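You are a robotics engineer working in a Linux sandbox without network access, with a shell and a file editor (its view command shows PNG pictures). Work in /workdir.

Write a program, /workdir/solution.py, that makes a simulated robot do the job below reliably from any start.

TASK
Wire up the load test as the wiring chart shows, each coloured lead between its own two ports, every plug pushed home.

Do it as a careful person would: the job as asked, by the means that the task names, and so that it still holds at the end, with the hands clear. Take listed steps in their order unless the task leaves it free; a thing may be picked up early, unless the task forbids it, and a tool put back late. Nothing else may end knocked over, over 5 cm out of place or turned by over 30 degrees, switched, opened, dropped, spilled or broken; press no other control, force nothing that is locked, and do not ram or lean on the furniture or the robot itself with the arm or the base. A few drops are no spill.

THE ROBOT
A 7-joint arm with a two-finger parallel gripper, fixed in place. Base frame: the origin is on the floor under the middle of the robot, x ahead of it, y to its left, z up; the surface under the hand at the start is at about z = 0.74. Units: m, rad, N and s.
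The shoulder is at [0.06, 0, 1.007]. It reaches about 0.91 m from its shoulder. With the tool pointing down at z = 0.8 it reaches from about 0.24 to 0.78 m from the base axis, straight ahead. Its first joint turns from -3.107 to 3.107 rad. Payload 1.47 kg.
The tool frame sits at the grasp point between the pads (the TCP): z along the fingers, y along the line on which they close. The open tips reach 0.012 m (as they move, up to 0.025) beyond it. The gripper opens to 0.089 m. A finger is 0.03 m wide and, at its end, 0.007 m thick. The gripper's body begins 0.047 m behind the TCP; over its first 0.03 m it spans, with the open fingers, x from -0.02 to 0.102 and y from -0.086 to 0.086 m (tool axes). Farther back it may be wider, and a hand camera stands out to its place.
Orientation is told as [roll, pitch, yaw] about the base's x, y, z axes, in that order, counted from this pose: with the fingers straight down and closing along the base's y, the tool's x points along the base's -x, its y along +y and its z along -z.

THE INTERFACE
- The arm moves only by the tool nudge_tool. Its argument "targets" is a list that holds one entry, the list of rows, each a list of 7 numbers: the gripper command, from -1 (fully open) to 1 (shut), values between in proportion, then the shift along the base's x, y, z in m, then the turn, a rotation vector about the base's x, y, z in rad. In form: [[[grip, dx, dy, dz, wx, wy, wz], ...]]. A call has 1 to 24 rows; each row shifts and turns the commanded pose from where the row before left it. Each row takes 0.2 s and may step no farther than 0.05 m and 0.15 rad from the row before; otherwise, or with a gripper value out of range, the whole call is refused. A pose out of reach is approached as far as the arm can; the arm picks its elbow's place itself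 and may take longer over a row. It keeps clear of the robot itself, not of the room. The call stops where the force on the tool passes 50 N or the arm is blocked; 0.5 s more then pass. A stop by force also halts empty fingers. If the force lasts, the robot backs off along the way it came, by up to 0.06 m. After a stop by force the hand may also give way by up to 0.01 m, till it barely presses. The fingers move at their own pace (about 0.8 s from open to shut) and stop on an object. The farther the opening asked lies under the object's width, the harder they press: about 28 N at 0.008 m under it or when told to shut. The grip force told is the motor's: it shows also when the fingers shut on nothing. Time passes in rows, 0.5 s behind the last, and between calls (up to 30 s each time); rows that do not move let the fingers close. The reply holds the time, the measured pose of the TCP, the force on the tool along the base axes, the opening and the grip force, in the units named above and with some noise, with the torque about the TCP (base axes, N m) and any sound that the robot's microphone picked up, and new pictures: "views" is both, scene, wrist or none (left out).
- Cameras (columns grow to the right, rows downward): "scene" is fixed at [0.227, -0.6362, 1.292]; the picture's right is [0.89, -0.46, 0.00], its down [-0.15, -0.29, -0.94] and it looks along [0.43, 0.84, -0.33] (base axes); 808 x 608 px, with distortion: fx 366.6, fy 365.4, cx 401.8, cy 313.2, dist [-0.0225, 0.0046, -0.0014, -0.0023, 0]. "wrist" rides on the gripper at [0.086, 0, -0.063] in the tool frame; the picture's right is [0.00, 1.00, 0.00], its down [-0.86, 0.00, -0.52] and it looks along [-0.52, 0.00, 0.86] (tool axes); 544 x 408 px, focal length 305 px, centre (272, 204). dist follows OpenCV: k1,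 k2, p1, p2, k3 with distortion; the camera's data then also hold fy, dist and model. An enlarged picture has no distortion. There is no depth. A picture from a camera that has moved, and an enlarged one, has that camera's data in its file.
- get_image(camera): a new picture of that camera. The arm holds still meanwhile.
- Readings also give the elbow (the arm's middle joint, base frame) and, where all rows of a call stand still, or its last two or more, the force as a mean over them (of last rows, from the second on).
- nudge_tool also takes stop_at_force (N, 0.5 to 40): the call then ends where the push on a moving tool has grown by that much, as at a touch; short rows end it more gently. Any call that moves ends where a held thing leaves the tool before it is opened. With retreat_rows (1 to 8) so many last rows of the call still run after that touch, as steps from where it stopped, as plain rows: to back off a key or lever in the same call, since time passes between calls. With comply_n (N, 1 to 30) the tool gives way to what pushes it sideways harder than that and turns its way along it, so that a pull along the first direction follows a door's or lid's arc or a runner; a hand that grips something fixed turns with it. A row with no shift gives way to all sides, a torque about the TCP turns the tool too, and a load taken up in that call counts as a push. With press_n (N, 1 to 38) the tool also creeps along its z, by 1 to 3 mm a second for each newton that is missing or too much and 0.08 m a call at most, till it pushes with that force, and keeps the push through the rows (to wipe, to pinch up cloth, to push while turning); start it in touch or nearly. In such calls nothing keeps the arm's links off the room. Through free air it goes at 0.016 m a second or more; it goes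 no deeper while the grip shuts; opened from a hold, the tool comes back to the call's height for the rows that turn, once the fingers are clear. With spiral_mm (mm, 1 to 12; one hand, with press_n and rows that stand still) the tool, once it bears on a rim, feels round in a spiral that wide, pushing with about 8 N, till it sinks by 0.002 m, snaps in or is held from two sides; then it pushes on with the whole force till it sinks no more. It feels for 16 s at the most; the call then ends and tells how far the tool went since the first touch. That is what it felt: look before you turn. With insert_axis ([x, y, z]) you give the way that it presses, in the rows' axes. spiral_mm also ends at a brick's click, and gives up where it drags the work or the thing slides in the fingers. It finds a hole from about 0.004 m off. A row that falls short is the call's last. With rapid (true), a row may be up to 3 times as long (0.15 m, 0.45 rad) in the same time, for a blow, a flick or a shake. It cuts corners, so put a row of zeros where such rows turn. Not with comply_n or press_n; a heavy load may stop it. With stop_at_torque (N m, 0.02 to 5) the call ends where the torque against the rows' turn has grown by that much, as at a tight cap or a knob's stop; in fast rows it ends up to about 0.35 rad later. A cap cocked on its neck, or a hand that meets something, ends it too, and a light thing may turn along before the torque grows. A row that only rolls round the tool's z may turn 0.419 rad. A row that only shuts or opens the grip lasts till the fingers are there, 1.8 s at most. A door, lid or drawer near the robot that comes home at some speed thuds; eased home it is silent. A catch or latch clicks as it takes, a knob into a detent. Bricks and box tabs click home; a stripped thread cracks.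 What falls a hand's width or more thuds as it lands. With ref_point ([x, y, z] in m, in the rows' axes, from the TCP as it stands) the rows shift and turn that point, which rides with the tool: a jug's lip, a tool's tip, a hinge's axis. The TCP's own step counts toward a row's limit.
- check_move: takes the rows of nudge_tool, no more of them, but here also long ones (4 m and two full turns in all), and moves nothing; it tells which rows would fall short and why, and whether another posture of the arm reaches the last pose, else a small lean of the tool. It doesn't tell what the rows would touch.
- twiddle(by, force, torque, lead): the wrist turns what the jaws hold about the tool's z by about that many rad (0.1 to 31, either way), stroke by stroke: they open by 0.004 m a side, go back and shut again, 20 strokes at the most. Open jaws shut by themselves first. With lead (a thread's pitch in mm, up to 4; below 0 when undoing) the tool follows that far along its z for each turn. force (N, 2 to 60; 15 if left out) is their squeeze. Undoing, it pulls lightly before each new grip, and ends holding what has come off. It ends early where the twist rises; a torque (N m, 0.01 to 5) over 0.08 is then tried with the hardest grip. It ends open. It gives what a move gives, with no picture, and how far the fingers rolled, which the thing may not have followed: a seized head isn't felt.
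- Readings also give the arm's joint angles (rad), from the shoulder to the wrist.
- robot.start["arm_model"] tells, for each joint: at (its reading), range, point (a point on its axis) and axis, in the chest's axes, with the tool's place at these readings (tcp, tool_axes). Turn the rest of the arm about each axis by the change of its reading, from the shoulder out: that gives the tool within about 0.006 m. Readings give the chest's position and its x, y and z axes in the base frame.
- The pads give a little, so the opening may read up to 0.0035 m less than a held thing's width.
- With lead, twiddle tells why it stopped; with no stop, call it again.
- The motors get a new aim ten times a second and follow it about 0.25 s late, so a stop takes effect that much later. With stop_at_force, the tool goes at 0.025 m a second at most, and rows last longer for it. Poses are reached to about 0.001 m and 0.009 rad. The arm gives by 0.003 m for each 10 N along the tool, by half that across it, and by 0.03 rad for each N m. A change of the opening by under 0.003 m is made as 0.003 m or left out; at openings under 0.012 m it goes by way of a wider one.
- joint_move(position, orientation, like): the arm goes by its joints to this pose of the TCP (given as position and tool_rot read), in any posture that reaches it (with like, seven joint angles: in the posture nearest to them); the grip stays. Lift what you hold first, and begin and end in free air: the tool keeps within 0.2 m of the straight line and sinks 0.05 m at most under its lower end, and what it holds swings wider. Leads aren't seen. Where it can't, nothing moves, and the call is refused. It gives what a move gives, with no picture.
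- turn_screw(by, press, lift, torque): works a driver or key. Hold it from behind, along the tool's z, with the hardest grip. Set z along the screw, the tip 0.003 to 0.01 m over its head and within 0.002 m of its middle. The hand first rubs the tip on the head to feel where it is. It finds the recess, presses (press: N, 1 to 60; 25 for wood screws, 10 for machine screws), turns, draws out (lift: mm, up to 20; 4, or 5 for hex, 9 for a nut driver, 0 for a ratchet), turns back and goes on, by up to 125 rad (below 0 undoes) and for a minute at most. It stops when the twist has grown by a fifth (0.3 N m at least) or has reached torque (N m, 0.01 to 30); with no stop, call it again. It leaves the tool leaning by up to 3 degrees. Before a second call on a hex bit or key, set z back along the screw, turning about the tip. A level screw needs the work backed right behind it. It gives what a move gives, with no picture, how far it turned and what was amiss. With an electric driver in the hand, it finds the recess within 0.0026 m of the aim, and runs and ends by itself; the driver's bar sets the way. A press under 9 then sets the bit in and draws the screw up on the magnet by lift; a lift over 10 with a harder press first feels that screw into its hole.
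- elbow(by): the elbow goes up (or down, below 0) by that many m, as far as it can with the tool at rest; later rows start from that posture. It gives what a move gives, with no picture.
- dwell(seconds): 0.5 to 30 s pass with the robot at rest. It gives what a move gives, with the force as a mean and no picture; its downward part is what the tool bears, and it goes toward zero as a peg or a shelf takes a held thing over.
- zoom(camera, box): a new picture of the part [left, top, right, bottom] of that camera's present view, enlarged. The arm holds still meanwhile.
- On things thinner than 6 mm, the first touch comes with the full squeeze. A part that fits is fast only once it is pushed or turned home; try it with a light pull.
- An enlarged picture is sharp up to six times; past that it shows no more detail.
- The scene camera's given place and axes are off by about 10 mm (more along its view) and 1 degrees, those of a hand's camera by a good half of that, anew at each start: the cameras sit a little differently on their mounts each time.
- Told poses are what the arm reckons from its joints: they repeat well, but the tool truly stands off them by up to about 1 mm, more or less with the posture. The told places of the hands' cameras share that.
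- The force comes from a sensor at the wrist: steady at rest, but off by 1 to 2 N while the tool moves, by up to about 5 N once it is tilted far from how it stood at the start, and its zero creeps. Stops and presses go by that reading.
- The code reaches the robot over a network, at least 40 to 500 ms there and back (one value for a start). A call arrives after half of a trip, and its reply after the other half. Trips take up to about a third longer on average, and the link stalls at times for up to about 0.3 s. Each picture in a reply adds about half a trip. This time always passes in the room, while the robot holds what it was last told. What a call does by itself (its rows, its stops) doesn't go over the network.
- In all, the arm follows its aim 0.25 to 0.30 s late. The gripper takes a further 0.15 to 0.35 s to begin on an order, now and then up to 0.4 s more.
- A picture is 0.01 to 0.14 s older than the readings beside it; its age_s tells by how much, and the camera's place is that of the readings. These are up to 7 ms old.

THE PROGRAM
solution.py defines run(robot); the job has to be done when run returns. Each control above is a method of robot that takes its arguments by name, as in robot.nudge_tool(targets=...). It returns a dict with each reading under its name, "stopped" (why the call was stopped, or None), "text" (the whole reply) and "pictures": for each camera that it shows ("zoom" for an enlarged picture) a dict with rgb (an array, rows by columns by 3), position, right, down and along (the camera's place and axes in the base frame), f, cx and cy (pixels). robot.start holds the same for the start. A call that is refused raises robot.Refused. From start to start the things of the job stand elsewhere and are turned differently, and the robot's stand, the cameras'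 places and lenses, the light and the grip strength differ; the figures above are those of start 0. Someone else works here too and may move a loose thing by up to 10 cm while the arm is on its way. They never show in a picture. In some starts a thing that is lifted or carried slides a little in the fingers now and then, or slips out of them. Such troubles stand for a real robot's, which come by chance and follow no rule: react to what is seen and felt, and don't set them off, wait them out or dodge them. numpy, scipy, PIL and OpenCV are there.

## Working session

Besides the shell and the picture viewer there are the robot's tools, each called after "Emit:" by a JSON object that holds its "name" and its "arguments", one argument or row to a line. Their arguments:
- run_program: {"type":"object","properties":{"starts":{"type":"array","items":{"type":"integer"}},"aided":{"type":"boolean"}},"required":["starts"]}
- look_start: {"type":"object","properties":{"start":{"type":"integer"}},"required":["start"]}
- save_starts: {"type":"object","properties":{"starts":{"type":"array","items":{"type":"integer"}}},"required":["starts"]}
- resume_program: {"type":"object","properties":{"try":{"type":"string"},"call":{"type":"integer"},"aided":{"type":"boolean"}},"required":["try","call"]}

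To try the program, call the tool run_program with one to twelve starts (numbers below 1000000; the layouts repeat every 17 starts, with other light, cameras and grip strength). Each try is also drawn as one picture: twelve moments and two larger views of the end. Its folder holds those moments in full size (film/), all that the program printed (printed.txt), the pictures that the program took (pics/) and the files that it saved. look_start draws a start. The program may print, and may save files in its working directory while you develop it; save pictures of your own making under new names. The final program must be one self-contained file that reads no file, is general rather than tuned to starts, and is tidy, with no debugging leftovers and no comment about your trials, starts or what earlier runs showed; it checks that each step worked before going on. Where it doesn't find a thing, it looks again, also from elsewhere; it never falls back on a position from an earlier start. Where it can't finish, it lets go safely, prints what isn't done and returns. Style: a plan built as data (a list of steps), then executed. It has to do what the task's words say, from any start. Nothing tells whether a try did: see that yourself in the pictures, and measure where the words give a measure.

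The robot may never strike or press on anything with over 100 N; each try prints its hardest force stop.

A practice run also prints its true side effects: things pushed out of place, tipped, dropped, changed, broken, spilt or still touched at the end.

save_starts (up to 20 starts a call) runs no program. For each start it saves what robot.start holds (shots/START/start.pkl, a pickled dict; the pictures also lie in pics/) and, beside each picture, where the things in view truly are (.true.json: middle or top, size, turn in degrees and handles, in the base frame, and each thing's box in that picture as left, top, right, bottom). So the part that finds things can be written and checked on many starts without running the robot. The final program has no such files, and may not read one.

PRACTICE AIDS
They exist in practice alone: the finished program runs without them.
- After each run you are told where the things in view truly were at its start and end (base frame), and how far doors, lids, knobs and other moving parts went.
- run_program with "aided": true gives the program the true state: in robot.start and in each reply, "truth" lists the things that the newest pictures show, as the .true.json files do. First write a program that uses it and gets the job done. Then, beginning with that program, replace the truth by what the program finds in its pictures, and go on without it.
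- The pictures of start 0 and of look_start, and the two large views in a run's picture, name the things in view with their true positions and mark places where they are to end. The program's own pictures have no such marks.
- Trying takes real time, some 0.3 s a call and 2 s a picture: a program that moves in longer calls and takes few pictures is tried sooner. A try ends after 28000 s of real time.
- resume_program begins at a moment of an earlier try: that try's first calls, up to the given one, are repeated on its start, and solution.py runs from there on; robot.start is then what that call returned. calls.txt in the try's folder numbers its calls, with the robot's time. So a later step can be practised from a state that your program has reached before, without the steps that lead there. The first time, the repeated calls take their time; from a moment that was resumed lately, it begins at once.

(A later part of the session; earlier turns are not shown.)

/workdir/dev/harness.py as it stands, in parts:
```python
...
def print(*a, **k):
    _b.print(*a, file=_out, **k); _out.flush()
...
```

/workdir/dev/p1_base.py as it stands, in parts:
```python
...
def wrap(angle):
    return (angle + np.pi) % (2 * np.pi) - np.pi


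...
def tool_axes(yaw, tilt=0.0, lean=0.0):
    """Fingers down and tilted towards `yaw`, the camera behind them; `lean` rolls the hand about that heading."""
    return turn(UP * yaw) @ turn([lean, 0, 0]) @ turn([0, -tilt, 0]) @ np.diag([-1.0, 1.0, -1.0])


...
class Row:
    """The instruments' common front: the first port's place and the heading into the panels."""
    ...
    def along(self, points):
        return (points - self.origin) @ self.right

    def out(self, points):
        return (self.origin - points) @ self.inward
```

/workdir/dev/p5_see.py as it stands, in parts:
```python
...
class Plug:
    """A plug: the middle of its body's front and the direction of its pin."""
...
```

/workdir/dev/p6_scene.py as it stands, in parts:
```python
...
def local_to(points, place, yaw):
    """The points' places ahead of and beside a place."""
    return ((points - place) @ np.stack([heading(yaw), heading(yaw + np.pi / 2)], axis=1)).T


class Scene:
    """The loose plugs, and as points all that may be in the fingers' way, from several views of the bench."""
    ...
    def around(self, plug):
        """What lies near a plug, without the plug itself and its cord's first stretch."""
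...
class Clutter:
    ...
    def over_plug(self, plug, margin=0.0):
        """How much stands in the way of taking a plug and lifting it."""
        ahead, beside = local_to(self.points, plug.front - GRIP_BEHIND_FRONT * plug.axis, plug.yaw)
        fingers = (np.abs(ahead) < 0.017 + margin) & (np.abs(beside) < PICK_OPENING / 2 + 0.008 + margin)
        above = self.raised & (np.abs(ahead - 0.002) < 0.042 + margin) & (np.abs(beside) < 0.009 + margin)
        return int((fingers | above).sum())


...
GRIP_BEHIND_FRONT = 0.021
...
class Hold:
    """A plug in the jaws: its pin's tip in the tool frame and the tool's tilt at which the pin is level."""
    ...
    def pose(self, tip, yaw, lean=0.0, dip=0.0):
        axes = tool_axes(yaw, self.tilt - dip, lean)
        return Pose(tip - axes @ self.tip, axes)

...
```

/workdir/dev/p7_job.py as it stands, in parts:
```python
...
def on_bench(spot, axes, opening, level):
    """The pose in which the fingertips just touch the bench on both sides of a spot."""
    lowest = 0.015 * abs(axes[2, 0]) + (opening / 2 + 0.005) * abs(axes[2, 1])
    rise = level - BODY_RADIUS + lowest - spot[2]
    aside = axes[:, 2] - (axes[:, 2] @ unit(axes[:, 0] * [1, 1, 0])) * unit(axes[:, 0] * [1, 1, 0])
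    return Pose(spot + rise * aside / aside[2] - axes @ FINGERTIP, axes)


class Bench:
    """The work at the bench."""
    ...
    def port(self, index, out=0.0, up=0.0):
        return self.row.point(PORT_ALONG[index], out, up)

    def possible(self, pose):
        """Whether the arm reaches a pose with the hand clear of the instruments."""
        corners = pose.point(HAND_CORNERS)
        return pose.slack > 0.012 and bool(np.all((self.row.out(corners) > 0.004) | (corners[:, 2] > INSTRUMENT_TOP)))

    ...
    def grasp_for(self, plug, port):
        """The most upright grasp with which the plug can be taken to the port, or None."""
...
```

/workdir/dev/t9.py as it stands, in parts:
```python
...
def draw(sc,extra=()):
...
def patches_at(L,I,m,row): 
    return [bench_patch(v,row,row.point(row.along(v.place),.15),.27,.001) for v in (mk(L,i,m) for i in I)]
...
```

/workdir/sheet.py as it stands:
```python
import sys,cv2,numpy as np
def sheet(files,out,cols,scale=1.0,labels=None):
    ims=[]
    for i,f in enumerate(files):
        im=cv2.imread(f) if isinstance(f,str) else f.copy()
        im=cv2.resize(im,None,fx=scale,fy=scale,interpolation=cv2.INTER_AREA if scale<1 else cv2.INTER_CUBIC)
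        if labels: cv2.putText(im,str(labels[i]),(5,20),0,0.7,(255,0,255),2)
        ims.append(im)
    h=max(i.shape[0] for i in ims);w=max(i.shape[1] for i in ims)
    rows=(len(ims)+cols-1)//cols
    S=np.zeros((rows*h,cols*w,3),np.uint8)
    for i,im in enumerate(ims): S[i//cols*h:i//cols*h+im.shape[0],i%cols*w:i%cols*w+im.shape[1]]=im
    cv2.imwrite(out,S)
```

```bash
cd /workdir; cat dev/p6_scene.py dev/harness.py dev/hooks.py dev/build.sh dev/lib.py dev/rep.py dev/pics.py dev/t9.py dev/t6.py
```

```text
RAISED = 0.007


def local_to(points, place, yaw):
    """The points' places ahead of and beside a place."""
    return ((points - place) @ np.stack([heading(yaw), heading(yaw + np.pi / 2)], axis=1)).T


class Scene:
    """The loose plugs, and as points all that may be in the fingers' way, from several views of the bench."""

    def __init__(self, patches, row, seated):
        self.row = row
        self.level = row.origin[2] - LYING_BELOW_PORTS
        self.plugs, sightings = [], []
        for colour in COLOURS:
            seen = [(patch, plug) for patch in patches for plug in plugs_in(patch, colour, self.level)]
            groups = grouped([plug for _, plug in seen], 0.015)
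            groups.sort(key=lambda group: sum(plug.misfit - MISFIT_LIMIT for plug in group))
            groups = groups[:2 - list(seated.values()).count(colour)]
            self.plugs += [group[0] for group in groups]
            sightings += [(patch, plug) for patch, plug in seen if any(plug is other for group in groups for other in group)]
        parts = self.cords(patches, sightings)
        for plug in self.plugs:
            body = grid(plug.front, -plug.axis, heading(plug.yaw + np.pi / 2),
                        np.arange(0, 0.037, 0.002), np.arange(-0.005, 0.006, 0.002)).reshape(-1, 3)
            parts.append((plug.colour, np.concatenate([body, np.linspace(plug.front, plug.tip, 18)])))
        for port, colour in seated.items():
            body = grid(row.point(PORT_ALONG[port]), -row.inward, row.right,
                        np.arange(0, 0.046, 0.001), np.arange(-0.005, 0.006, 0.002))
            stub = np.linspace(row.point(PORT_ALONG[port], 0.046), row.point(PORT_ALONG[port], 0.06), 14)
            parts.append((colour, np.concatenate([body.reshape(-1, 3), stub])))
        self.points = np.concatenate([points for _, points in parts])
        self.colours = np.concatenate([[colour] * len(points) for colour, points in parts])
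        self.raised = self.points[:, 2] > self.level + RAISED

    def cords(self, patches, sightings):
        """For each colour, the points in space that show this colour in all views that see them."""
        flat = grid(self.row.point(0.0, 0.0, -LYING_BELOW_PORTS), self.row.right, -self.row.inward,
                    np.arange(-0.2, 0.9, 0.002), np.arange(0.014, 0.36, 0.002))
        heights = np.arange(-0.008, 0.05, 0.004)
        common = np.full((len(heights), *flat.shape[:2]), 255, np.uint8)
        views = np.zeros(common.shape, np.uint8)
        for patch in patches:
            marks = np.zeros(patch.valid.shape, np.uint8)
            for bit, colour in enumerate(COLOURS):
                shown = patch.share(colour) > (0.62 if colour == "black" else 0.45)
                for plug in (plug for source, plug in sightings if source is patch and colour in (plug.colour, "black")):
                    near = shown & (np.linalg.norm(patch.points - plug.middle, axis=-1) < 0.045)
                    along, gap, _ = plug.sight(patch.eye, patch.points[near])
                    shown[near] = (gap > np.where(along < 0.006, 0.009, 0.004)) | (np.abs(along + 0.008) > 0.03)
                marks |= cv2.dilate(shown.astype(np.uint8), np.ones((3, 3))) << bit
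            marks[~patch.valid | (self.row.out(patch.points) < 0.012)] = 255
            for layer, height in enumerate(heights):
                cells = patch.cells(flat + UP * height).astype(np.float32)
                seen = cv2.remap(marks, cells, None, cv2.INTER_NEAREST, borderValue=255)
                common[layer] &= seen
                views[layer] += seen != 255
        parts = []
        for bit, colour in enumerate(COLOURS):
            filled = (common >> bit & 1) * (views >= 2)
            count = filled.sum(axis=0)
            height = np.tensordot(heights, filled, 1)[count > 1] / count[count > 1]
            parts.append((colour, flat[count > 1] + height[:, None] * UP))
        return parts

    def cord_behind(self, plug):
        """Places and headings (towards the plug) along the first stretch of its cord, where that lies low."""
        own = self.points[(self.colours == plug.colour) & ~self.raised]
        place, yaw, trail, lost = plug.rear, plug.yaw, [], 0
        while len(trail) < 14 and lost < 3:
            place = place - 0.008 * heading(yaw)
            ahead, beside = local_to(own, place, yaw)
            near = (np.abs(ahead) < 0.005) & (np.abs(beside) < 0.007)
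            lost = 0 if near.any() else lost + 1
            if near.any():
                place = place + beside[near].mean() * heading(yaw + np.pi / 2)
                yaw -= 0.6 * np.arctan2(beside[near].mean(), 0.008)
                trail.append((place, yaw))
        return trail

    def around(self, plug):
        """What lies near a plug, without the plug itself and its cord's first stretch."""
        own = np.array([*np.linspace(plug.tip, plug.rear, 12), *(place for place, _ in self.cord_behind(plug))])
        near = np.linalg.norm(self.points - plug.middle, axis=1) < 0.3
        points, raised = self.points[near], self.raised[near]
        mine = (self.colours[near] == plug.colour) & ~raised
        mine &= np.linalg.norm(points[:, None, :2] - own[:, :2], axis=-1).min(axis=1) < 0.007
        return Clutter(points[~mine], raised[~mine])


@dataclass
class Clutter:
    """Points of things that may be in the way, and which of them stand off the bench."""
    points: np.ndarray
    raised: np.ndarray

    def under_fingers(self, place, yaw, opening):
        """How much would be under or between fingers that came down here; raised cords between them count less."""
        ahead, beside = np.abs(local_to(self.points, place, yaw))
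        weight = np.where(self.raised & (beside < opening / 2 - 0.001), 0.1, 1.0)
        return weight[(ahead < 0.017) & (beside < opening / 2 + 0.008)].sum()

    def over_plug(self, plug, margin=0.0):
        """How much stands in the way of taking a plug and lifting it."""
        ahead, beside = local_to(self.points, plug.front - GRIP_BEHIND_FRONT * plug.axis, plug.yaw)
        fingers = (np.abs(ahead) < 0.017 + margin) & (np.abs(beside) < PICK_OPENING / 2 + 0.008 + margin)
        above = self.raised & (np.abs(ahead - 0.002) < 0.042 + margin) & (np.abs(beside) < 0.009 + margin)
        return int((fingers | above).sum())


FINGERTIP = np.array([0.0, 0.0, 0.025])
GRIP_BEHIND_FRONT = 0.021
PICK_OPENING = 0.020


@dataclass
class Hold:
    """A plug in the jaws: its pin's tip in the tool frame and the tool's tilt at which the pin is level."""
    tip: np.ndarray
    tilt: float

    @property
    def axis(self):
        return np.array([-np.cos(self.tilt), 0.0, np.sin(self.tilt)])

    def pose(self, tip, yaw, lean=0.0, dip=0.0):
        axes = tool_axes(yaw, self.tilt - dip, lean)
        return Pose(tip - axes @ self.tip, axes)

    def slid(self, ahead, deeper, tilt):
        """The hold after a shift and a turn about the middle of the pads."""
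        pivot = self.tip - (PIN_LENGTH + GRIP_BEHIND_FRONT) * self.axis
        return Hold(pivot + [-ahead, 0.0, deeper] + turn([0.0, tilt, 0.0]) @ (self.tip - pivot), self.tilt + tilt)


def hold_of(plug, pose):
    tip, axis = (plug.tip - pose.place) @ pose.axes, plug.axis @ pose.axes
    return Hold(tip * [1, 0, 1], np.arctan2(axis[2], -axis[0]))


def held_edges(view, pose, hold):
    """Where the eye sees the held plug's shoulders and its pin's end against the bench, in the tool frame."""
    cell = 0.0002
    along, across = np.arange(-0.026, 0.03, cell), np.arange(-24, 25) * cell
    strip = view.sample(grid(pose.point(hold.tip * [1, 0, 1]), pose.axes[:, 1], pose.axes @ hold.axis, across, along))
    sides = np.log(strip.min(axis=-1)[:, np.abs(np.abs(across) - 0.0035) < 0.0007].mean(axis=1) + 15)
    rise = ndimage.gaussian_filter1d(sides, 5, order=1) * (along < 0.012)
    shoulder = int(rise.argmax())
    if rise[shoulder] < 0.02:
        return []
    slope = np.abs(ndimage.gaussian_filter(np.log(strip.mean(axis=-1) + 15), (3, 1), order=(0, 1)))
    walls = slope[shoulder + 20:shoulder + 38].mean(axis=0)
    middle = 10 + int(np.argmax(np.minimum(walls[:-20], walls[20:]) * np.hanning(len(walls) - 20) ** 0.3))
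    fall = ndimage.gaussian_filter1d(slope[:, middle - 10:middle + 11].mean(axis=1), 4, order=1)
    end = shoulder + 28 + int(fall[shoulder + 28:shoulder + 110].argmin())
    marks = [shoulder, end] if fall[end] < -0.001 else [shoulder]
    return [hold.tip * [1, 0, 1] + [0.0, across[middle], 0.0] + along[mark] * hold.axis for mark in marks]


def refined(hold, eye, edges):
    """The likeliest hold near this one that shows these edges."""
    rays = [unit((edge - eye) * [1, 0, 1]) for edge in edges]

    def errors(x):
        tried = hold.slid(*x)
        shoulder = tried.tip - PIN_LENGTH * tried.axis + 0.005 * np.cross([0.0, -1.0, 0.0], tried.axis)
        misses = [np.cross(ray, spot - eye)[1] - size for ray, spot, size in zip(rays, (shoulder, tried.tip), (0.0, 0.0008))]
        return np.concatenate([np.array(misses) / 0.0002, x / [0.003, 0.0012, 0.06]])

    found = hold.slid(*least_squares(errors, np.zeros(3), x_scale=[0.001, 0.001, 0.02]).x)
    return Hold(found.tip * [1, 0, 1] + edges[-1] * [0, 1, 0], found.tilt)


import pickle as _pickle, builtins as _b, traceback as _tb, time as _time
LOG = []
_out = open('out.txt', 'w')
def print(*a, **k):
    _b.print(*a, file=_out, **k); _out.flush()
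class Recorder:
    def __init__(s, robot):
        s._r = robot; s.start = robot.start; s.Refused = robot.Refused; s.n = 0
        LOG.append(('start', {}, robot.start))
    def __getattr__(s, name):
        def call(**k):
            r = getattr(s._r, name)(**k); s.n += 1
            LOG.append((name, k, r))
            if 'position' in r and name != 'get_image':
                o = {a: b for a, b in k.items() if a != 'targets'}
                d = np.round(np.sum(k['targets'][0], 0)[1:4] * 1000, 1) if 'targets' in k else ''
                print(f'   [{len(LOG)-1}] t={r["clock"]} {name[:5]} {d} {o or ""} -> {r["position"]} {r["tool_rot"]} F{r["contact_force"]} o{r["opening"]} g{r["finger_force"]} q7={r["joint angles"][6]} ez={r["elbow"][2]} {r["stopped"] or ""}', *[l for l in r['text'].split('\n') if l.split(':')[0] not in ('clock','position','tool_rot','contact_force','torque','opening','finger_force','joint angles','elbow','chest position','chest axes') and not l.startswith('joints allow') and l != r['stopped']])
            else:
                print(f'   [{len(LOG)-1}] {name}', k.get('box', ''), r['text'][:200] if name == 'check_move' else '')
            return r
        return call
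_run = run
def run(robot):
    t = _time.time()
    try:
        _run(Recorder(robot))
    except Exception:
        print(_tb.format_exc()); _b.print('CRASH', _tb.format_exc()[-300:])
    finally:
        print('real', _time.time() - t)
        _pickle.dump(LOG, open('log.pkl', 'wb'))


def _truth(hand, colour, near):
    T = [r['truth'] for n, k, r in LOG if 'truth' in r]
    T = [t for t in (T[-1] if T else []) if t['name'] == colour + ' plug']
    return min(T, key=lambda t: np.linalg.norm(np.array(t['centre']) - near), default=None)
EVENTS = []
_last = {}
def dev(tag, bench, *a):
    hand, row = bench.hand, bench.row
    mm = lambda v: np.round(np.asarray(v) * 1000, 1).tolist()
    rc = lambda p: mm([row.along(p), row.out(p), p[2] - bench.level])
    deg = lambda x: round(float(np.degrees(x)), 1)
    info = {}
    if tag == 'row':
        print('>> row', row.origin.tolist(), row.yaw, 'mount', mm(hand.mount)); info = dict(origin=row.origin, yaw=row.yaw, mount=hand.mount)
    if tag == 'scene':
        sc = bench.scene
        print('>> scene', len(sc.plugs), '+', len(bench.seated), [(p.colour[:3], *np.round(rc(p.middle)[:2]).astype(int).tolist(), round(float(p.misfit), 2), sc.around(p).over_plug(p)) for p in sc.plugs])
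        info = dict(seated=dict(bench.seated), plugs=[(p.colour, p.front, p.axis) for p in sc.plugs])
    if tag == 'measure':
        plug, fit, free = a; _last['colour'] = plug.colour
        print('>> measure', rc(fit.middle), 'yaw %.0f misfit %.2f moved %.1f free z %.1f pitch %.1f misfit %.2f' % (deg(wrap(fit.yaw - row.yaw)), fit.misfit, np.linalg.norm(fit.middle - plug.middle) * 1e3, rc(free.middle)[2], deg(np.arcsin(free.axis[2])), free.misfit))
    if tag == 'grasped':
        h = a[0]; print('>> grasped dz', mm(a[1]), 'tip', mm(h.tip), 'tilt', deg(h.tilt), 'open', hand.opening)
    if tag == 'inspect':
        h, s, n = a; print('>> inspect', n, mm(s.tip - h.tip), deg(s.tilt - h.tilt)); info = dict(tip=h.tip, tilt=h.tilt, place=hand.pose.place, axes=hand.pose.axes)
    if tag == 'port':
        port, seen, match = a; _last['port'] = seen; e = seen - bench.port(port); print('>> port r %.1f u %.1f match %.2f' % (e @ row.right * 1e3, e[2] * 1e3, match))
    if tag == 'push':
        h, f, aim = a; e = hand.pose.point(h.tip) - _last['port']
        print('>> push d %.1f r %.1f u %.1f  F %.1f r %.1f u %.1f lead %.1f' % (e @ row.inward * 1e3, e @ row.right * 1e3, e[2] * 1e3, -f @ row.inward, f @ row.right, f[2], (aim - hand.pose.place) @ row.inward * 1e3), hand.heard)
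    if tag == 'pushed':
        print('>> pushed', a[0], mm(a[1]), 'F', hand.force.round(1).tolist())
    if tag == 'shift':
        plug, lying, grasp, opening, cost = a
        print('>> shift', rc(plug.middle)[:2], deg(wrap(plug.yaw - row.yaw)), '->', rc(lying.middle)[:2], deg(wrap(lying.yaw - row.yaw)), 'grip at', mm((grasp.place - plug.front) @ plug.axis), 'w', opening, 'cost %.1f' % cost)
    if tag == 'shifting':
        print('>> shifting dz', mm(a[0]), 'open', hand.opening)
    EVENTS.append((tag, len(LOG), info)); _pickle.dump(EVENTS, open('events.pkl', 'wb'))
cd /workdir/dev; for f in p[0-9]_*.py; do cat $f; echo; echo; done | cat -s > ../solution.py; [ "$1" = final ] || cat harness.py hooks.py >> ../solution.py; python -m py_compile ../solution.py && wc -l ../solution.py
import pickle,sys,os
sys.path.insert(0,'/workdir')
from sheet import sheet
PARTS=[p for p in sorted(os.listdir('/workdir/dev')) if p[0]=='p' and p[1].isdigit() and p.endswith('.py')]
for _p in PARTS: exec(compile(open('/workdir/dev/'+_p).read(),_p,'exec'))
def bgr(a): return np.clip(a,0,255).astype(np.uint8)[...,::-1].copy()
def flip(a): return bgr(a)[::-1,::-1].copy()
def log(run): return pickle.load(open(f'/workdir/runs/{run}/log.pkl','rb'))
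import sys,re
only='-f' in sys.argv
for run in [a for a in sys.argv[1:] if a[0]!='-']:
    txt=open(f'/workdir/runs/{run}/out.txt').read()
    print('==',run,'steps',txt.count('STEP '),'shifts',txt.count(') shift '),*re.findall(r'SEATED \d+|NOTHING SEEN|^\w*Error.*|^\S*Trouble.*|stops so far: \d+, the hardest at \d+ N$',txt,re.M)[-2:],*re.findall(r'real \d+',txt))
    for blk in txt.split('STEP ')[1:]:
        L=blk.split('\n'); g=re.match(r"\('(\w+)', (\d+)\) (\w+) (\S+)",L[0]); o=f'{g.group(1)[:3]}{g.group(2)}'.ljust(6)
        c=re.search(r'\[(\d+)\]',blk); o+=f'#{c.group(1)} ' if c else ''; odd=g.group(3)!='plug_in'
        P=[]
        for l in L:
            if l.startswith('>> measure'):
                g=re.search(r'\[(\S+), (\S+), (\S+)\] yaw (\S+) misfit (\S+) moved (\S+)',l); o+=f'({float(g.group(1)):.0f},{float(g.group(2)):.0f},{float(g.group(3)):.0f}) y{g.group(4)} m{g.group(5)}'
            if l.startswith('>> grasped'):
                g=re.search(r'dz (\S+) .* tilt (\S+) open (\S+)',l); o+=f' dz{g.group(1)} t{float(g.group(2)):.0f} o{float(g.group(3))*1e3:.1f}'
            if l.startswith('>> inspect'): o+=' I'+l[11:].replace(', ',','); odd|='U' in o[-60:] and o.count(' I')>1
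            if l.startswith('>> port'):
                g=re.search(r'r (\S+) u (\S+) match (\S+)',l); o+=' P%s,%s,%s'%g.groups()
            if l.startswith('>> push '): P.append([float(x) for x in re.search(r'd (\S+) r (\S+) u (\S+)  F (\S+) r (\S+) u (\S+)',l).groups()])
            if l.startswith('>> pushed'):
                fr=[p[3] for p in P if 5<p[0]<11]
                o+=f' {"S" if "True" in l else "U"} fr{max(fr,default=0):.0f} F{max(p[3] for p in P):.0f} d{P[-1][0]} r{P[-1][1]} u{P[-1][2]}'; P=[]; odd|='True' not in l
            if l.startswith('>> shift'): o+=' '+re.sub(r'\.\d\b','',l[3:]).replace(', ',',') if l.startswith('>> shift ') else l[11:]
        tr=[l.split(') ',1)[-1][:60] for l in L if l.startswith('TROUBLE')]
        if tr or odd or not only: print(o,*tr)
exec(open('/workdir/dev/lib.py').read())
# usage: pics.py cols scale run:call+k,k ... (k-th pictures from that call on)
ims=[];labs=[]
for a in sys.argv[3:]:
    run,rest=a.split(':'); L=log(run)
    c,ks=rest.split('+')
    I=[i for i,(n,k,r) in enumerate(L) if r.get('pictures') and i>=int(c)]
    for k in ks.split(','):
        i=I[int(k)]; ims.append(flip(list(L[i][2]['pictures'].values())[0]['rgb'])); labs.append(f'{run[9:]}:{i}')
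sheet(ims,'/workdir/v/a.png',int(sys.argv[1]),float(sys.argv[2]),labs)
exec(open('/workdir/dev/t6.py').read().split("if __name__")[0])
def dev(*a): pass
def draw(sc,extra=()):
    row=sc.row; im=np.full((340,1000,3),200,np.uint8)
    px=lambda p:(int((row.along(p)+.15)*1000),int(row.out(p)*1000))
    for k in np.argsort(sc.points[:,2]):
        p=sc.points[k]; c=PAL[COLOURS.index(sc.colours[k])].tolist()
        if sc.raised[k]: cv2.circle(im,px(p),1,c,-1)
        else: cv2.circle(im,px(p),1,[int(.45*x+.55*200) for x in c],-1)
    for p in sc.plugs:
        n=sc.around(p).over_plug(p)
        cv2.putText(im,str(n),(px(p.tip)[0]-8,px(p.tip)[1]-4),0,.45,(255,0,255) if n>3 else (255,255,255),1)
        for q,y in sc.cord_behind(p): cv2.circle(im,px(q),1,(255,255,255),-1)
    return im
def patches_at(L,I,m,row): 
    return [bench_patch(v,row,row.point(row.along(v.place),.15),.27,.001) for v in (mk(L,i,m) for i in I)]
if __name__=='__main__':
  ims=[]
  for run,seated in (('008_start9',{1:'yellow',5:'yellow',3:'black',6:'black',9:'blue',11:'blue',10:'orange'}),('008_start16',{0:'red',2:'red',1:'yellow',4:'green',6:'black',9:'blue',11:'blue',10:'orange'}),('008_start0',{p:c for p,c in enumerate(('red', 'yellow', 'red', 'black', 'green', 'yellow', 'black', 'green', 'orange', 'blue', 'orange', 'blue')) if p!=8})):
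    L=log(run); E=pickle.load(open(f'/workdir/runs/{run}/events.pkl','rb')); e=E[0][2]; row=Row(e['origin'],e['yaw'])
    I=[i for i,(n,k,r) in enumerate(L) if n=='get_image']
    first=[i for i in I if i>E[0][1]][1:5]
    for J,st in ((first,{}),(I[-4:],seated)):
        t=time.time(); sc=Scene(patches_at(L,J,e['mount'],row),row,st); print(run,len(sc.plugs),len(sc.points),[round(p.misfit,2) for p in sc.plugs],'%.1fs'%(time.time()-t))
        ims.append(draw(sc))
  sheet(ims,'v/a.png',2,.8)
exec(open('dev/lib.py').read())
import time
cal=pickle.load(open('dev/cal006.pkl','rb'))
def mk(L,i,m):
    v=View(L[i][2]['pictures']['wrist'],m)
    r=[r for n,k,r in L[:i] if 'tool_rot' in r][-1]
    p=Pose(np.array(r['position']),Rotation.from_euler("xyz", r["tool_rot"]).as_matrix() @ tool_axes(0.0))
    for side in (-1,1): v.hide(p.point((FINGER_OUTLINE + [0, r['opening'] / 2, -0.012*(r['opening']/.089)**3]) * [1, side, 1]))
    return v
PAL=np.array([[0,0,255],[0,128,255],[0,255,255],[0,200,0],[255,80,0],[0,0,0]])
def show(p):
    im=200*(1-p.cover[...,None])+p.cover[...,None]*PAL[p.colour]; im[~p.valid]=(200,150,200); return im.astype(np.uint8)
if __name__=='__main__':
  ims=[]
  for s in (0,9,14):
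    L=log(f'006_start{s}'); m,o,y=cal[s]; row=Row(o,y)
    I=[i for i,(n,k,r) in enumerate(L) if n=='get_image']
    V=[mk(L,i,m) for i in I]
    print(chart_lines(max(V,key=lambda v:v.axes[2,2]),row))
    for i,v in list(zip(I,V))[-3:]:
        t=time.time()
        p=bench_patch(v,row,row.point(row.along(v.place),.15),.25,.001)
        ims.append(show(p))
        T=[t for t in L[i][2]['truth'] if 'plug' in t['name']]
        o=''
        for c in COLOURS:
            for q in plugs_in(p,c,o_z:=row.origin[2]-.04):
                tt=[t for t in T if t['name']==c+' plug' and np.linalg.norm(np.array(t['centre'])-q.middle)<.03]
                if tt:
                    e=np.array(tt[0]['centre'])-q.front; o+=f' {c[:3]} {q.misfit:.2f}({e@q.axis*1e3:.1f},{np.cross(q.axis,e)[2]*1e3:.1f},{np.degrees(wrap(q.yaw-np.radians(tt[0]["yaw"]+90))):.0f})'
                else: o+=f' {c[:3]} {q.misfit:.2f}?'
        print(s,o,'%.1fs'%(time.time()-t))
  sheet(ims,'v/a.png',3,.9)
```

```bash
cd /workdir; python dev/rep.py -f 009_start14 009_start0 009_start3 | cut -c1-220; grep -n ">> row" runs/009_start*/out.txt | cut -c1-200
```

```text
== 009_start14 steps 30 shifts 20 SEATED 10 real 1554
ora10 #467  shift [744,124] 19 -> [711,124] 19 grip at -21 w 0.021 cost 5 dz 1.2 open 0.0128
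ora10 #491  shift [710,124] 20 -> [722,113] 20 grip at -21 w 0.021 cost 1 dz 1.1 open 0.0124
ora10 #516  shift [697,132] 23 -> [710,101] 0 grip at -137 w 0.014 cost 14 dz 0.9 open 0.0032
ora10 #540  shift [685,105] 16 -> [700,99] 16 grip at -1 w 0.021 cost 8 dz 0.8 open 0.0124
ora10 #564  shift [682,119] 22 -> [695,89] 0 grip at -1 w 0.021 cost 7 dz 0.9 open 0.0189
ora10 #589  shift [676,109] 6 -> [700,85] 0 grip at -82 w 0.014 cost 10 dz 1.0 open 0.0032
ora10 #614  shift [693,85] 9 -> [709,79] 9 grip at -25 w 0.021 cost 4 dz 1.1 open 0.0124
ora10 #642  shift [702,87] 10 -> [717,80] 10 grip at -35 w 0.021 cost 5 dz 1.0 open 0.0124
ora10 #667  shift [701,94] 11 -> [717,88] 11 grip at -1 w 0.021 cost 7 dz 1.0 open 0.0128
ora10 #692  shift [716,88] 10 -> [731,82] 10 grip at -35 w 0.021 cost 5 dz 0.9 open 0.0124
ora10 #717  shift [707,101] 11 -> [722,95] 11 grip at -31 w 0.021 cost 7 dz 1.2 open 0.0128
ora10 #742  shift [722,97] 12 -> [737,90] 12 grip at -11 w 0.021 cost 6 dz 1.2 open 0.0128
ora10 #767  shift [735,90] 11 -> [751,84] 11 grip at -21 w 0.021 cost 5 dz 1.0 open 0.0128
ora10 #792  shift [742,91] 10 -> [708,91] 0 grip at -1 w 0.021 cost 6 dz 1.1 open 0.0128
ora10 #817  shift [709,93] 0 -> [724,87] 0 grip at -5 w 0.021 cost 5 dz 1.1 open 0.0124
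ora10 #842  shift [702,110] 2 -> [717,104] 2 grip at -58 w 0.014 cost 7 dz 1.2 open 0.0032
ora10 #870  shift [718,105] 4 -> [733,99] 4 grip at -30 w 0.021 cost 7 dz 1.0 open 0.0124
ora10 #894  shift [733,100] 4 -> [748,94] 4 grip at -35 w 0.021 cost 5 dz 0.9 open 0.0124
ora10 #919  shift [724,113] 5 -> [740,107] 5 grip at -35 w 0.021 cost 5 dz 0.8 open 0.0124
ora10 #944  shift [731,113] 6 -> [747,106] 6 grip at -74 w 0.014 cost 9 dz 0.8 open 0.0036
== 009_start0 steps 24 shifts 12 SEATED 12 real 1547
bla6  #465  shift [467,70] -35 -> [452,76] 0 grip at -31 w 0.021 cost 2 dz -0.4 open 0.0125
ora8  #531  shift [717,89] 12 -> [701,89] 0 grip at -31 w 0.021 cost 2 dz -0.6 open 0.0125
ora8  #555  shift [701,91] 8 -> [716,84] 8 grip at -21 w 0.021 cost 1 dz -0.4 open 0.0125
ora8  #580  shift [702,100] 11 -> [718,94] 11 grip at -31 w 0.021 cost 2 dz -0.6 open 0.0125
ora8  #605  shift [710,101] 12 -> [726,95] 12 grip at -41 w 0.021 cost 4 dz -0.5 open 0.0125
ora8  #630  shift [717,101] 11 -> [732,95] 11 grip at -5 w 0.021 cost 5 dz -0.5 open 0.0125
ora8  #655  shift [724,104] 11 -> [690,104] 0 grip at -31 w 0.021 cost 3 dz -0.6 open 0.0125
ora8  #679  shift [689,102] 14 -> [705,96] 14 grip at -21 w 0.021 cost 1 dz -0.6 open 0.0125
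ora8  #704  shift [704,97] 15 -> [719,91] 15 grip at -1 w 0.021 cost 2 dz -0.3 open 0.0125
ora8  #729  shift [697,113] 17 -> [712,107] 17 grip at -31 w 0.021 cost 2 dz -0.5 open 0.0125
ora8  #754  shift [712,109] 17 -> [724,97] 17 grip at -45 w 0.021 cost 7 dz -0.4 open 0.0125
ora8  #778  shift [724,98] 13 -> [693,110] 0 grip at -66 w 0.014 cost 8 dz -0.7 open 0.0034
== 009_start3 steps 14 shifts 2 SEATED 12 real 1094
ora10 #467  shift [761,112] 29 -> [746,106] 0 grip at -21 w 0.021 cost 1 dz 0.2 open 0.0122
ora10 #494  shift [745,107] 4 -> [760,100] 4 grip at -21 w 0.021 cost 1 dz 0.1 open 0.0122
runs/009_start0/out.txt:20:>> row [0.34955081532689614, 0.5763686639023563, 0.7877049517061511] 0.7857484650178623 mount [6.4, -3.2, 10.5, 7.9, 4.6, -4.0]
runs/009_start14/out.txt:24:>> row [0.6540510430959989, 0.15916254991754059, 0.7864347878761697] 0.0013607918281838159 mount [4.6, 0.9, 3.6, 0.8, 14.0, -6.7]
runs/009_start16/out.txt:22:>> row [0.604625100412445, 0.4103590157307418, 0.7867298928028872] 0.0004318601987825361 mount [-1.5, -3.3, -12.0, 7.4, -11.2, 2.6]
runs/009_start3/out.txt:20:>> row [0.20802534390021252, 0.7180350804524007, 0.787087599112219] 0.7849959138068302 mount [-0.3, 3.3, 4.0, -2.6, -7.5, 6.4]
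runs/009_start5/out.txt:18:>> row [0.6026323238697988, 0.40997708419714474, 0.7864536081145228] 0.0019004411624473465 mount [-3.2, 2.6, -10.9, -0.9, 0.2, -12.8]
runs/009_start9/out.txt:20:>> row [0.13638088085959366, 0.7874441701022284, 0.7870383755644081] 0.7867345750336846 mount [-0.3, 2.9, -1.4, 1.5, 1.6, 3.9]
```

```bash
cd /workdir; cat > dev/t10.py <<'E'
exec(open('/workdir/dev/lib.py').read())
def dev(*a): pass
for run in ('009_start14','009_start0','009_start3'):
    E=pickle.load(open(f'runs/{run}/events.pkl','rb')); e=E[0][2]; row=Row(e['origin'],e['yaw'])
    b=Bench(None,row)
    S=[x for x in E if x[0]=='scene']
    print(run,row, 'port slack',[round(Hold(np.array([-.04,0,.03]),.2).pose(b.port(p,-.035),row.yaw).slack,3) for p in range(12)])
    print(' port twist',[round(np.degrees(Hold(np.array([-.04,0,.03]),.2).pose(b.port(p),row.yaw).twist)) for p in range(12)])
    for s in (S[0],S[-3]):
      for c,f,a in s[2]['plugs']:
        if c!='orange': continue
        p=Plug(c,f,a)
        axes=tool_axes(p.yaw,np.radians(8)); pose=on_bench(p.front-.021*a,axes,.02,b.level)
        print(c,round(row.along(p.middle),3),round(row.out(p.middle),3),round(np.degrees(wrap(p.yaw-row.yaw))),'twist',round(np.degrees(pose.twist)),'slack',round(pose.slack,3),b.possible(pose),[b.grasp_for(p,k) is not None for k in (8,10)])
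E
python dev/t10.py
```

```text
009_start14 Row(origin=array([0.65405104, 0.15916255, 0.78643479]), yaw=np.float64(0.0013607918281838159)) port slack [np.float64(0.173), np.float64(0.185), np.float64(0.195), np.float64(0.195), np.float64(0.19), np.float64(0.172), np.float64(0.158), np.float64(0.142), np.float64(0.123), np.float64(0.102), np.float64(0.028), np.float64(-0.005)]
 port twist [-16, -11, -1, 3, 8, 16, 20, 24, 28, 31, 40, 43]
orange 0.681 0.146 21 twist 71 slack 0.058 True [True, True]
orange 0.744 0.124 19 twist 71 slack -0.005 False [True, True]
orange 0.662 0.129 -3 twist 44 slack 0.078 True [True, True]
orange 0.725 0.114 6 twist 56 slack 0.014 True [True, True]
009_start0 Row(origin=array([0.34955082, 0.57636866, 0.78770495]), yaw=np.float64(0.7857484650178623)) port slack [np.float64(0.142), np.float64(0.157), np.float64(0.174), np.float64(0.177), np.float64(0.177), np.float64(0.165), np.float64(0.155), np.float64(0.142), np.float64(0.126), np.float64(0.108), np.float64(0.041), np.float64(0.01)]
 port twist [-20, -15, -6, -1, 3, 12, 16, 20, 23, 27, 36, 39]
orange 0.65 0.103 10 twist 52 slack 0.081 True [True, True]
orange 0.716 0.09 11 twist 56 slack 0.024 True [True, True]
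orange 0.724 0.098 13 twist 59 slack 0.022 True [True, True]
009_start3 Row(origin=array([0.20802534, 0.71803508, 0.7870876 ]), yaw=np.float64(0.7849959138068302)) port slack [np.float64(0.047), np.float64(0.075), np.float64(0.121), np.float64(0.138), np.float64(0.153), np.float64(0.172), np.float64(0.176), np.float64(0.178), np.float64(0.176), np.float64(0.171), np.float64(0.139), np.float64(0.119)]
 port twist [-35, -32, -24, -21, -17, -8, -4, 0, 4, 9, 20, 25]
orange 0.762 0.112 29 twist 65 slack 0.135 True [True, True]
orange 0.701 0.144 29 twist 63 slack 0.197 True [True, True]
orange 0.759 0.1 6 twist 41 slack 0.141 True [True, True]
orange 0.701 0.145 29 twist 62 slack 0.198 True [True, True]
```

```bash
cd /workdir; grep ">> scene" runs/009_start14/out.txt | tail -8 | cut -c1-200; cat > dev/t11.py <<'E'
exec(open('/workdir/dev/t9.py').read().split("if __name__")[0])
ims=[]
for a in sys.argv[1:]:
    run,k=a.split(':'); L=log(run); E=pickle.load(open(f'/workdir/runs/{run}/events.pkl','rb')); e=E[0][2]; row=Row(e['origin'],e['yaw'])
    s=[x for x in E if x[0]=='scene' and x[1]<=int(k)][-1]
    I=[i for i,(n,k,r) in enumerate(L) if n=='get_image' and i<s[1]][-6:]
    sc=Scene(patches_at(L,I,e['mount'],row),row,s[2]['seated'])
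    ims.append(draw(sc))
    for p in sc.plugs:
        c=sc.around(p); ah,be=local_to(c.points,p.front-GRIP_BEHIND_FRONT*p.axis,p.yaw)
        n=(np.abs(ah)<.045)&(np.abs(be)<.018)
        print(a,p.colour,c.over_plug(p),np.round(np.c_[ah,be,c.points[:,2]-sc.level][n]*1000).astype(int).tolist()[:12])
sheet(ims,'v/a.png',1,1)
E
python dev/t11.py 009_start14:642 009_start0:605 009_start3:467
```

```text
>> scene 2 + 10 [('ora', 662, 129, 0.03, 14), ('ora', 742, 92, 0.01, 10)]
>> scene 2 + 10 [('ora', 662, 129, 0.02, 9), ('ora', 709, 94, 0.02, 8)]
>> scene 2 + 10 [('ora', 662, 129, 0.03, 14), ('ora', 702, 110, 0.02, 10)]
>> scene 2 + 10 [('ora', 662, 129, 0.03, 10), ('ora', 718, 105, 0.02, 15)]
>> scene 2 + 10 [('ora', 662, 129, 0.03, 9), ('ora', 734, 100, 0.02, 7)]
>> scene 2 + 10 [('ora', 662, 129, 0.03, 12), ('ora', 725, 114, 0.02, 13)]
>> scene 2 + 10 [('ora', 662, 129, 0.02, 13), ('ora', 732, 113, 0.02, 14)]
>> scene 2 + 10 [('ora', 662, 129, 0.02, 10), ('ora', 732, 118, 0.02, 15)]Traceback (most recent call last):
  File "/workdir/dev/t11.py", line 1, in <module>
    exec(open('/workdir/dev/t9.py').read().split("if __name__")[0])
    ~~~~^^^^^^^^^^^^^^^^^^^^^^^^^^^^^^^^^^^^^^^^^^^^^^^^^^^^^^^^^^^
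  File "<string>", line 1
    exec(open('/workdir/dev/t6.py').read().split("
                                                 ^
SyntaxError: unterminated string literal (detected at line 1)
```

View /workdir/v/a.png

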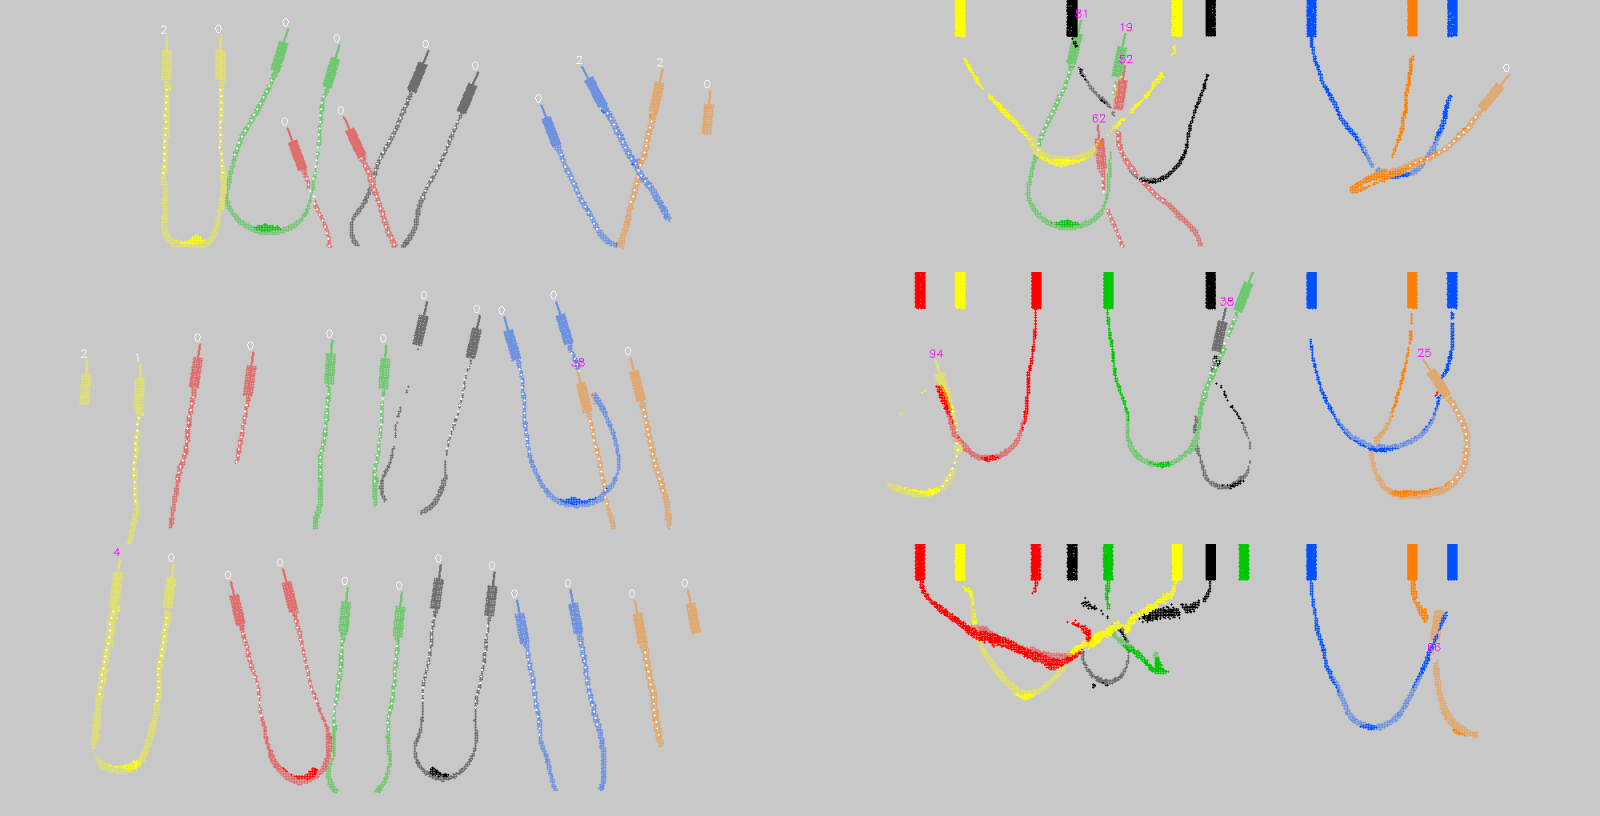

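```bash
cd /workdir; python - <<'E'
a=open('dev/t6.py').read().split("if __name__")[0]
b=open('dev/t9.py').read().split("\n",1)[1].split("if __name__")[0]
open('dev/lib2.py','w').write(a+b)
s=open('dev/t11.py').read().split('\n',1)[1]
open('dev/t11.py','w').write("exec(open('/workdir/dev/lib2.py').read())\n"+s)
E
python dev/t11.py 009_start14:642 009_start0:605 009_start3:467
```

```text
009_start14:642 orange 10 [[44, 9, 32], [45, 7, 34], [42, 9, 32], [43, 7, 32], [40, 11, 30], [40, 9, 32], [41, 7, 34], [38, 11, 32], [38, 9, 32], [36, 11, 32], [36, 9, 35], [34, 13, 30]]
009_start14:642 orange 16 [[-25, 5, 10], [-25, 4, 8], [-26, 8, 14], [-27, 6, 12], [-27, 4, 10], [-28, 8, 18], [-29, 6, 16], [-29, 4, 10], [-30, 9, 22], [-31, 7, 16], [-31, 5, 10], [-33, 7, 18]]
009_start0:605 orange 10 [[-23, 5, 10], [-24, 7, 14], [-25, 5, 14], [-25, 3, 8], [-26, 8, 18], [-27, 6, 14], [-27, 4, 10], [-33, 5, 14], [-37, 4, 8], [-39, 4, 10], [-43, 5, 14], [-45, 6, 14]]
009_start3:467 orange 9 [[-19, 4, 8], [-20, 5, 14], [-23, 4, 12], [-28, 4, 12], [-30, 3, 10], [-32, 4, 14], [-35, 4, 10], [-36, 4, 14], [-39, 4, 12], [-44, 4, 8]]
009_start3:467 orange 15 [[-20, 7, 12], [-21, 5, 10], [-22, 8, 14], [-23, 6, 12], [-24, 4, 8], [-25, 5, 10], [-30, 5, 10], [-32, 6, 10], [-33, 4, 8], [-34, 5, 10], [-36, 6, 10], [-37, 5, 8]]
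```

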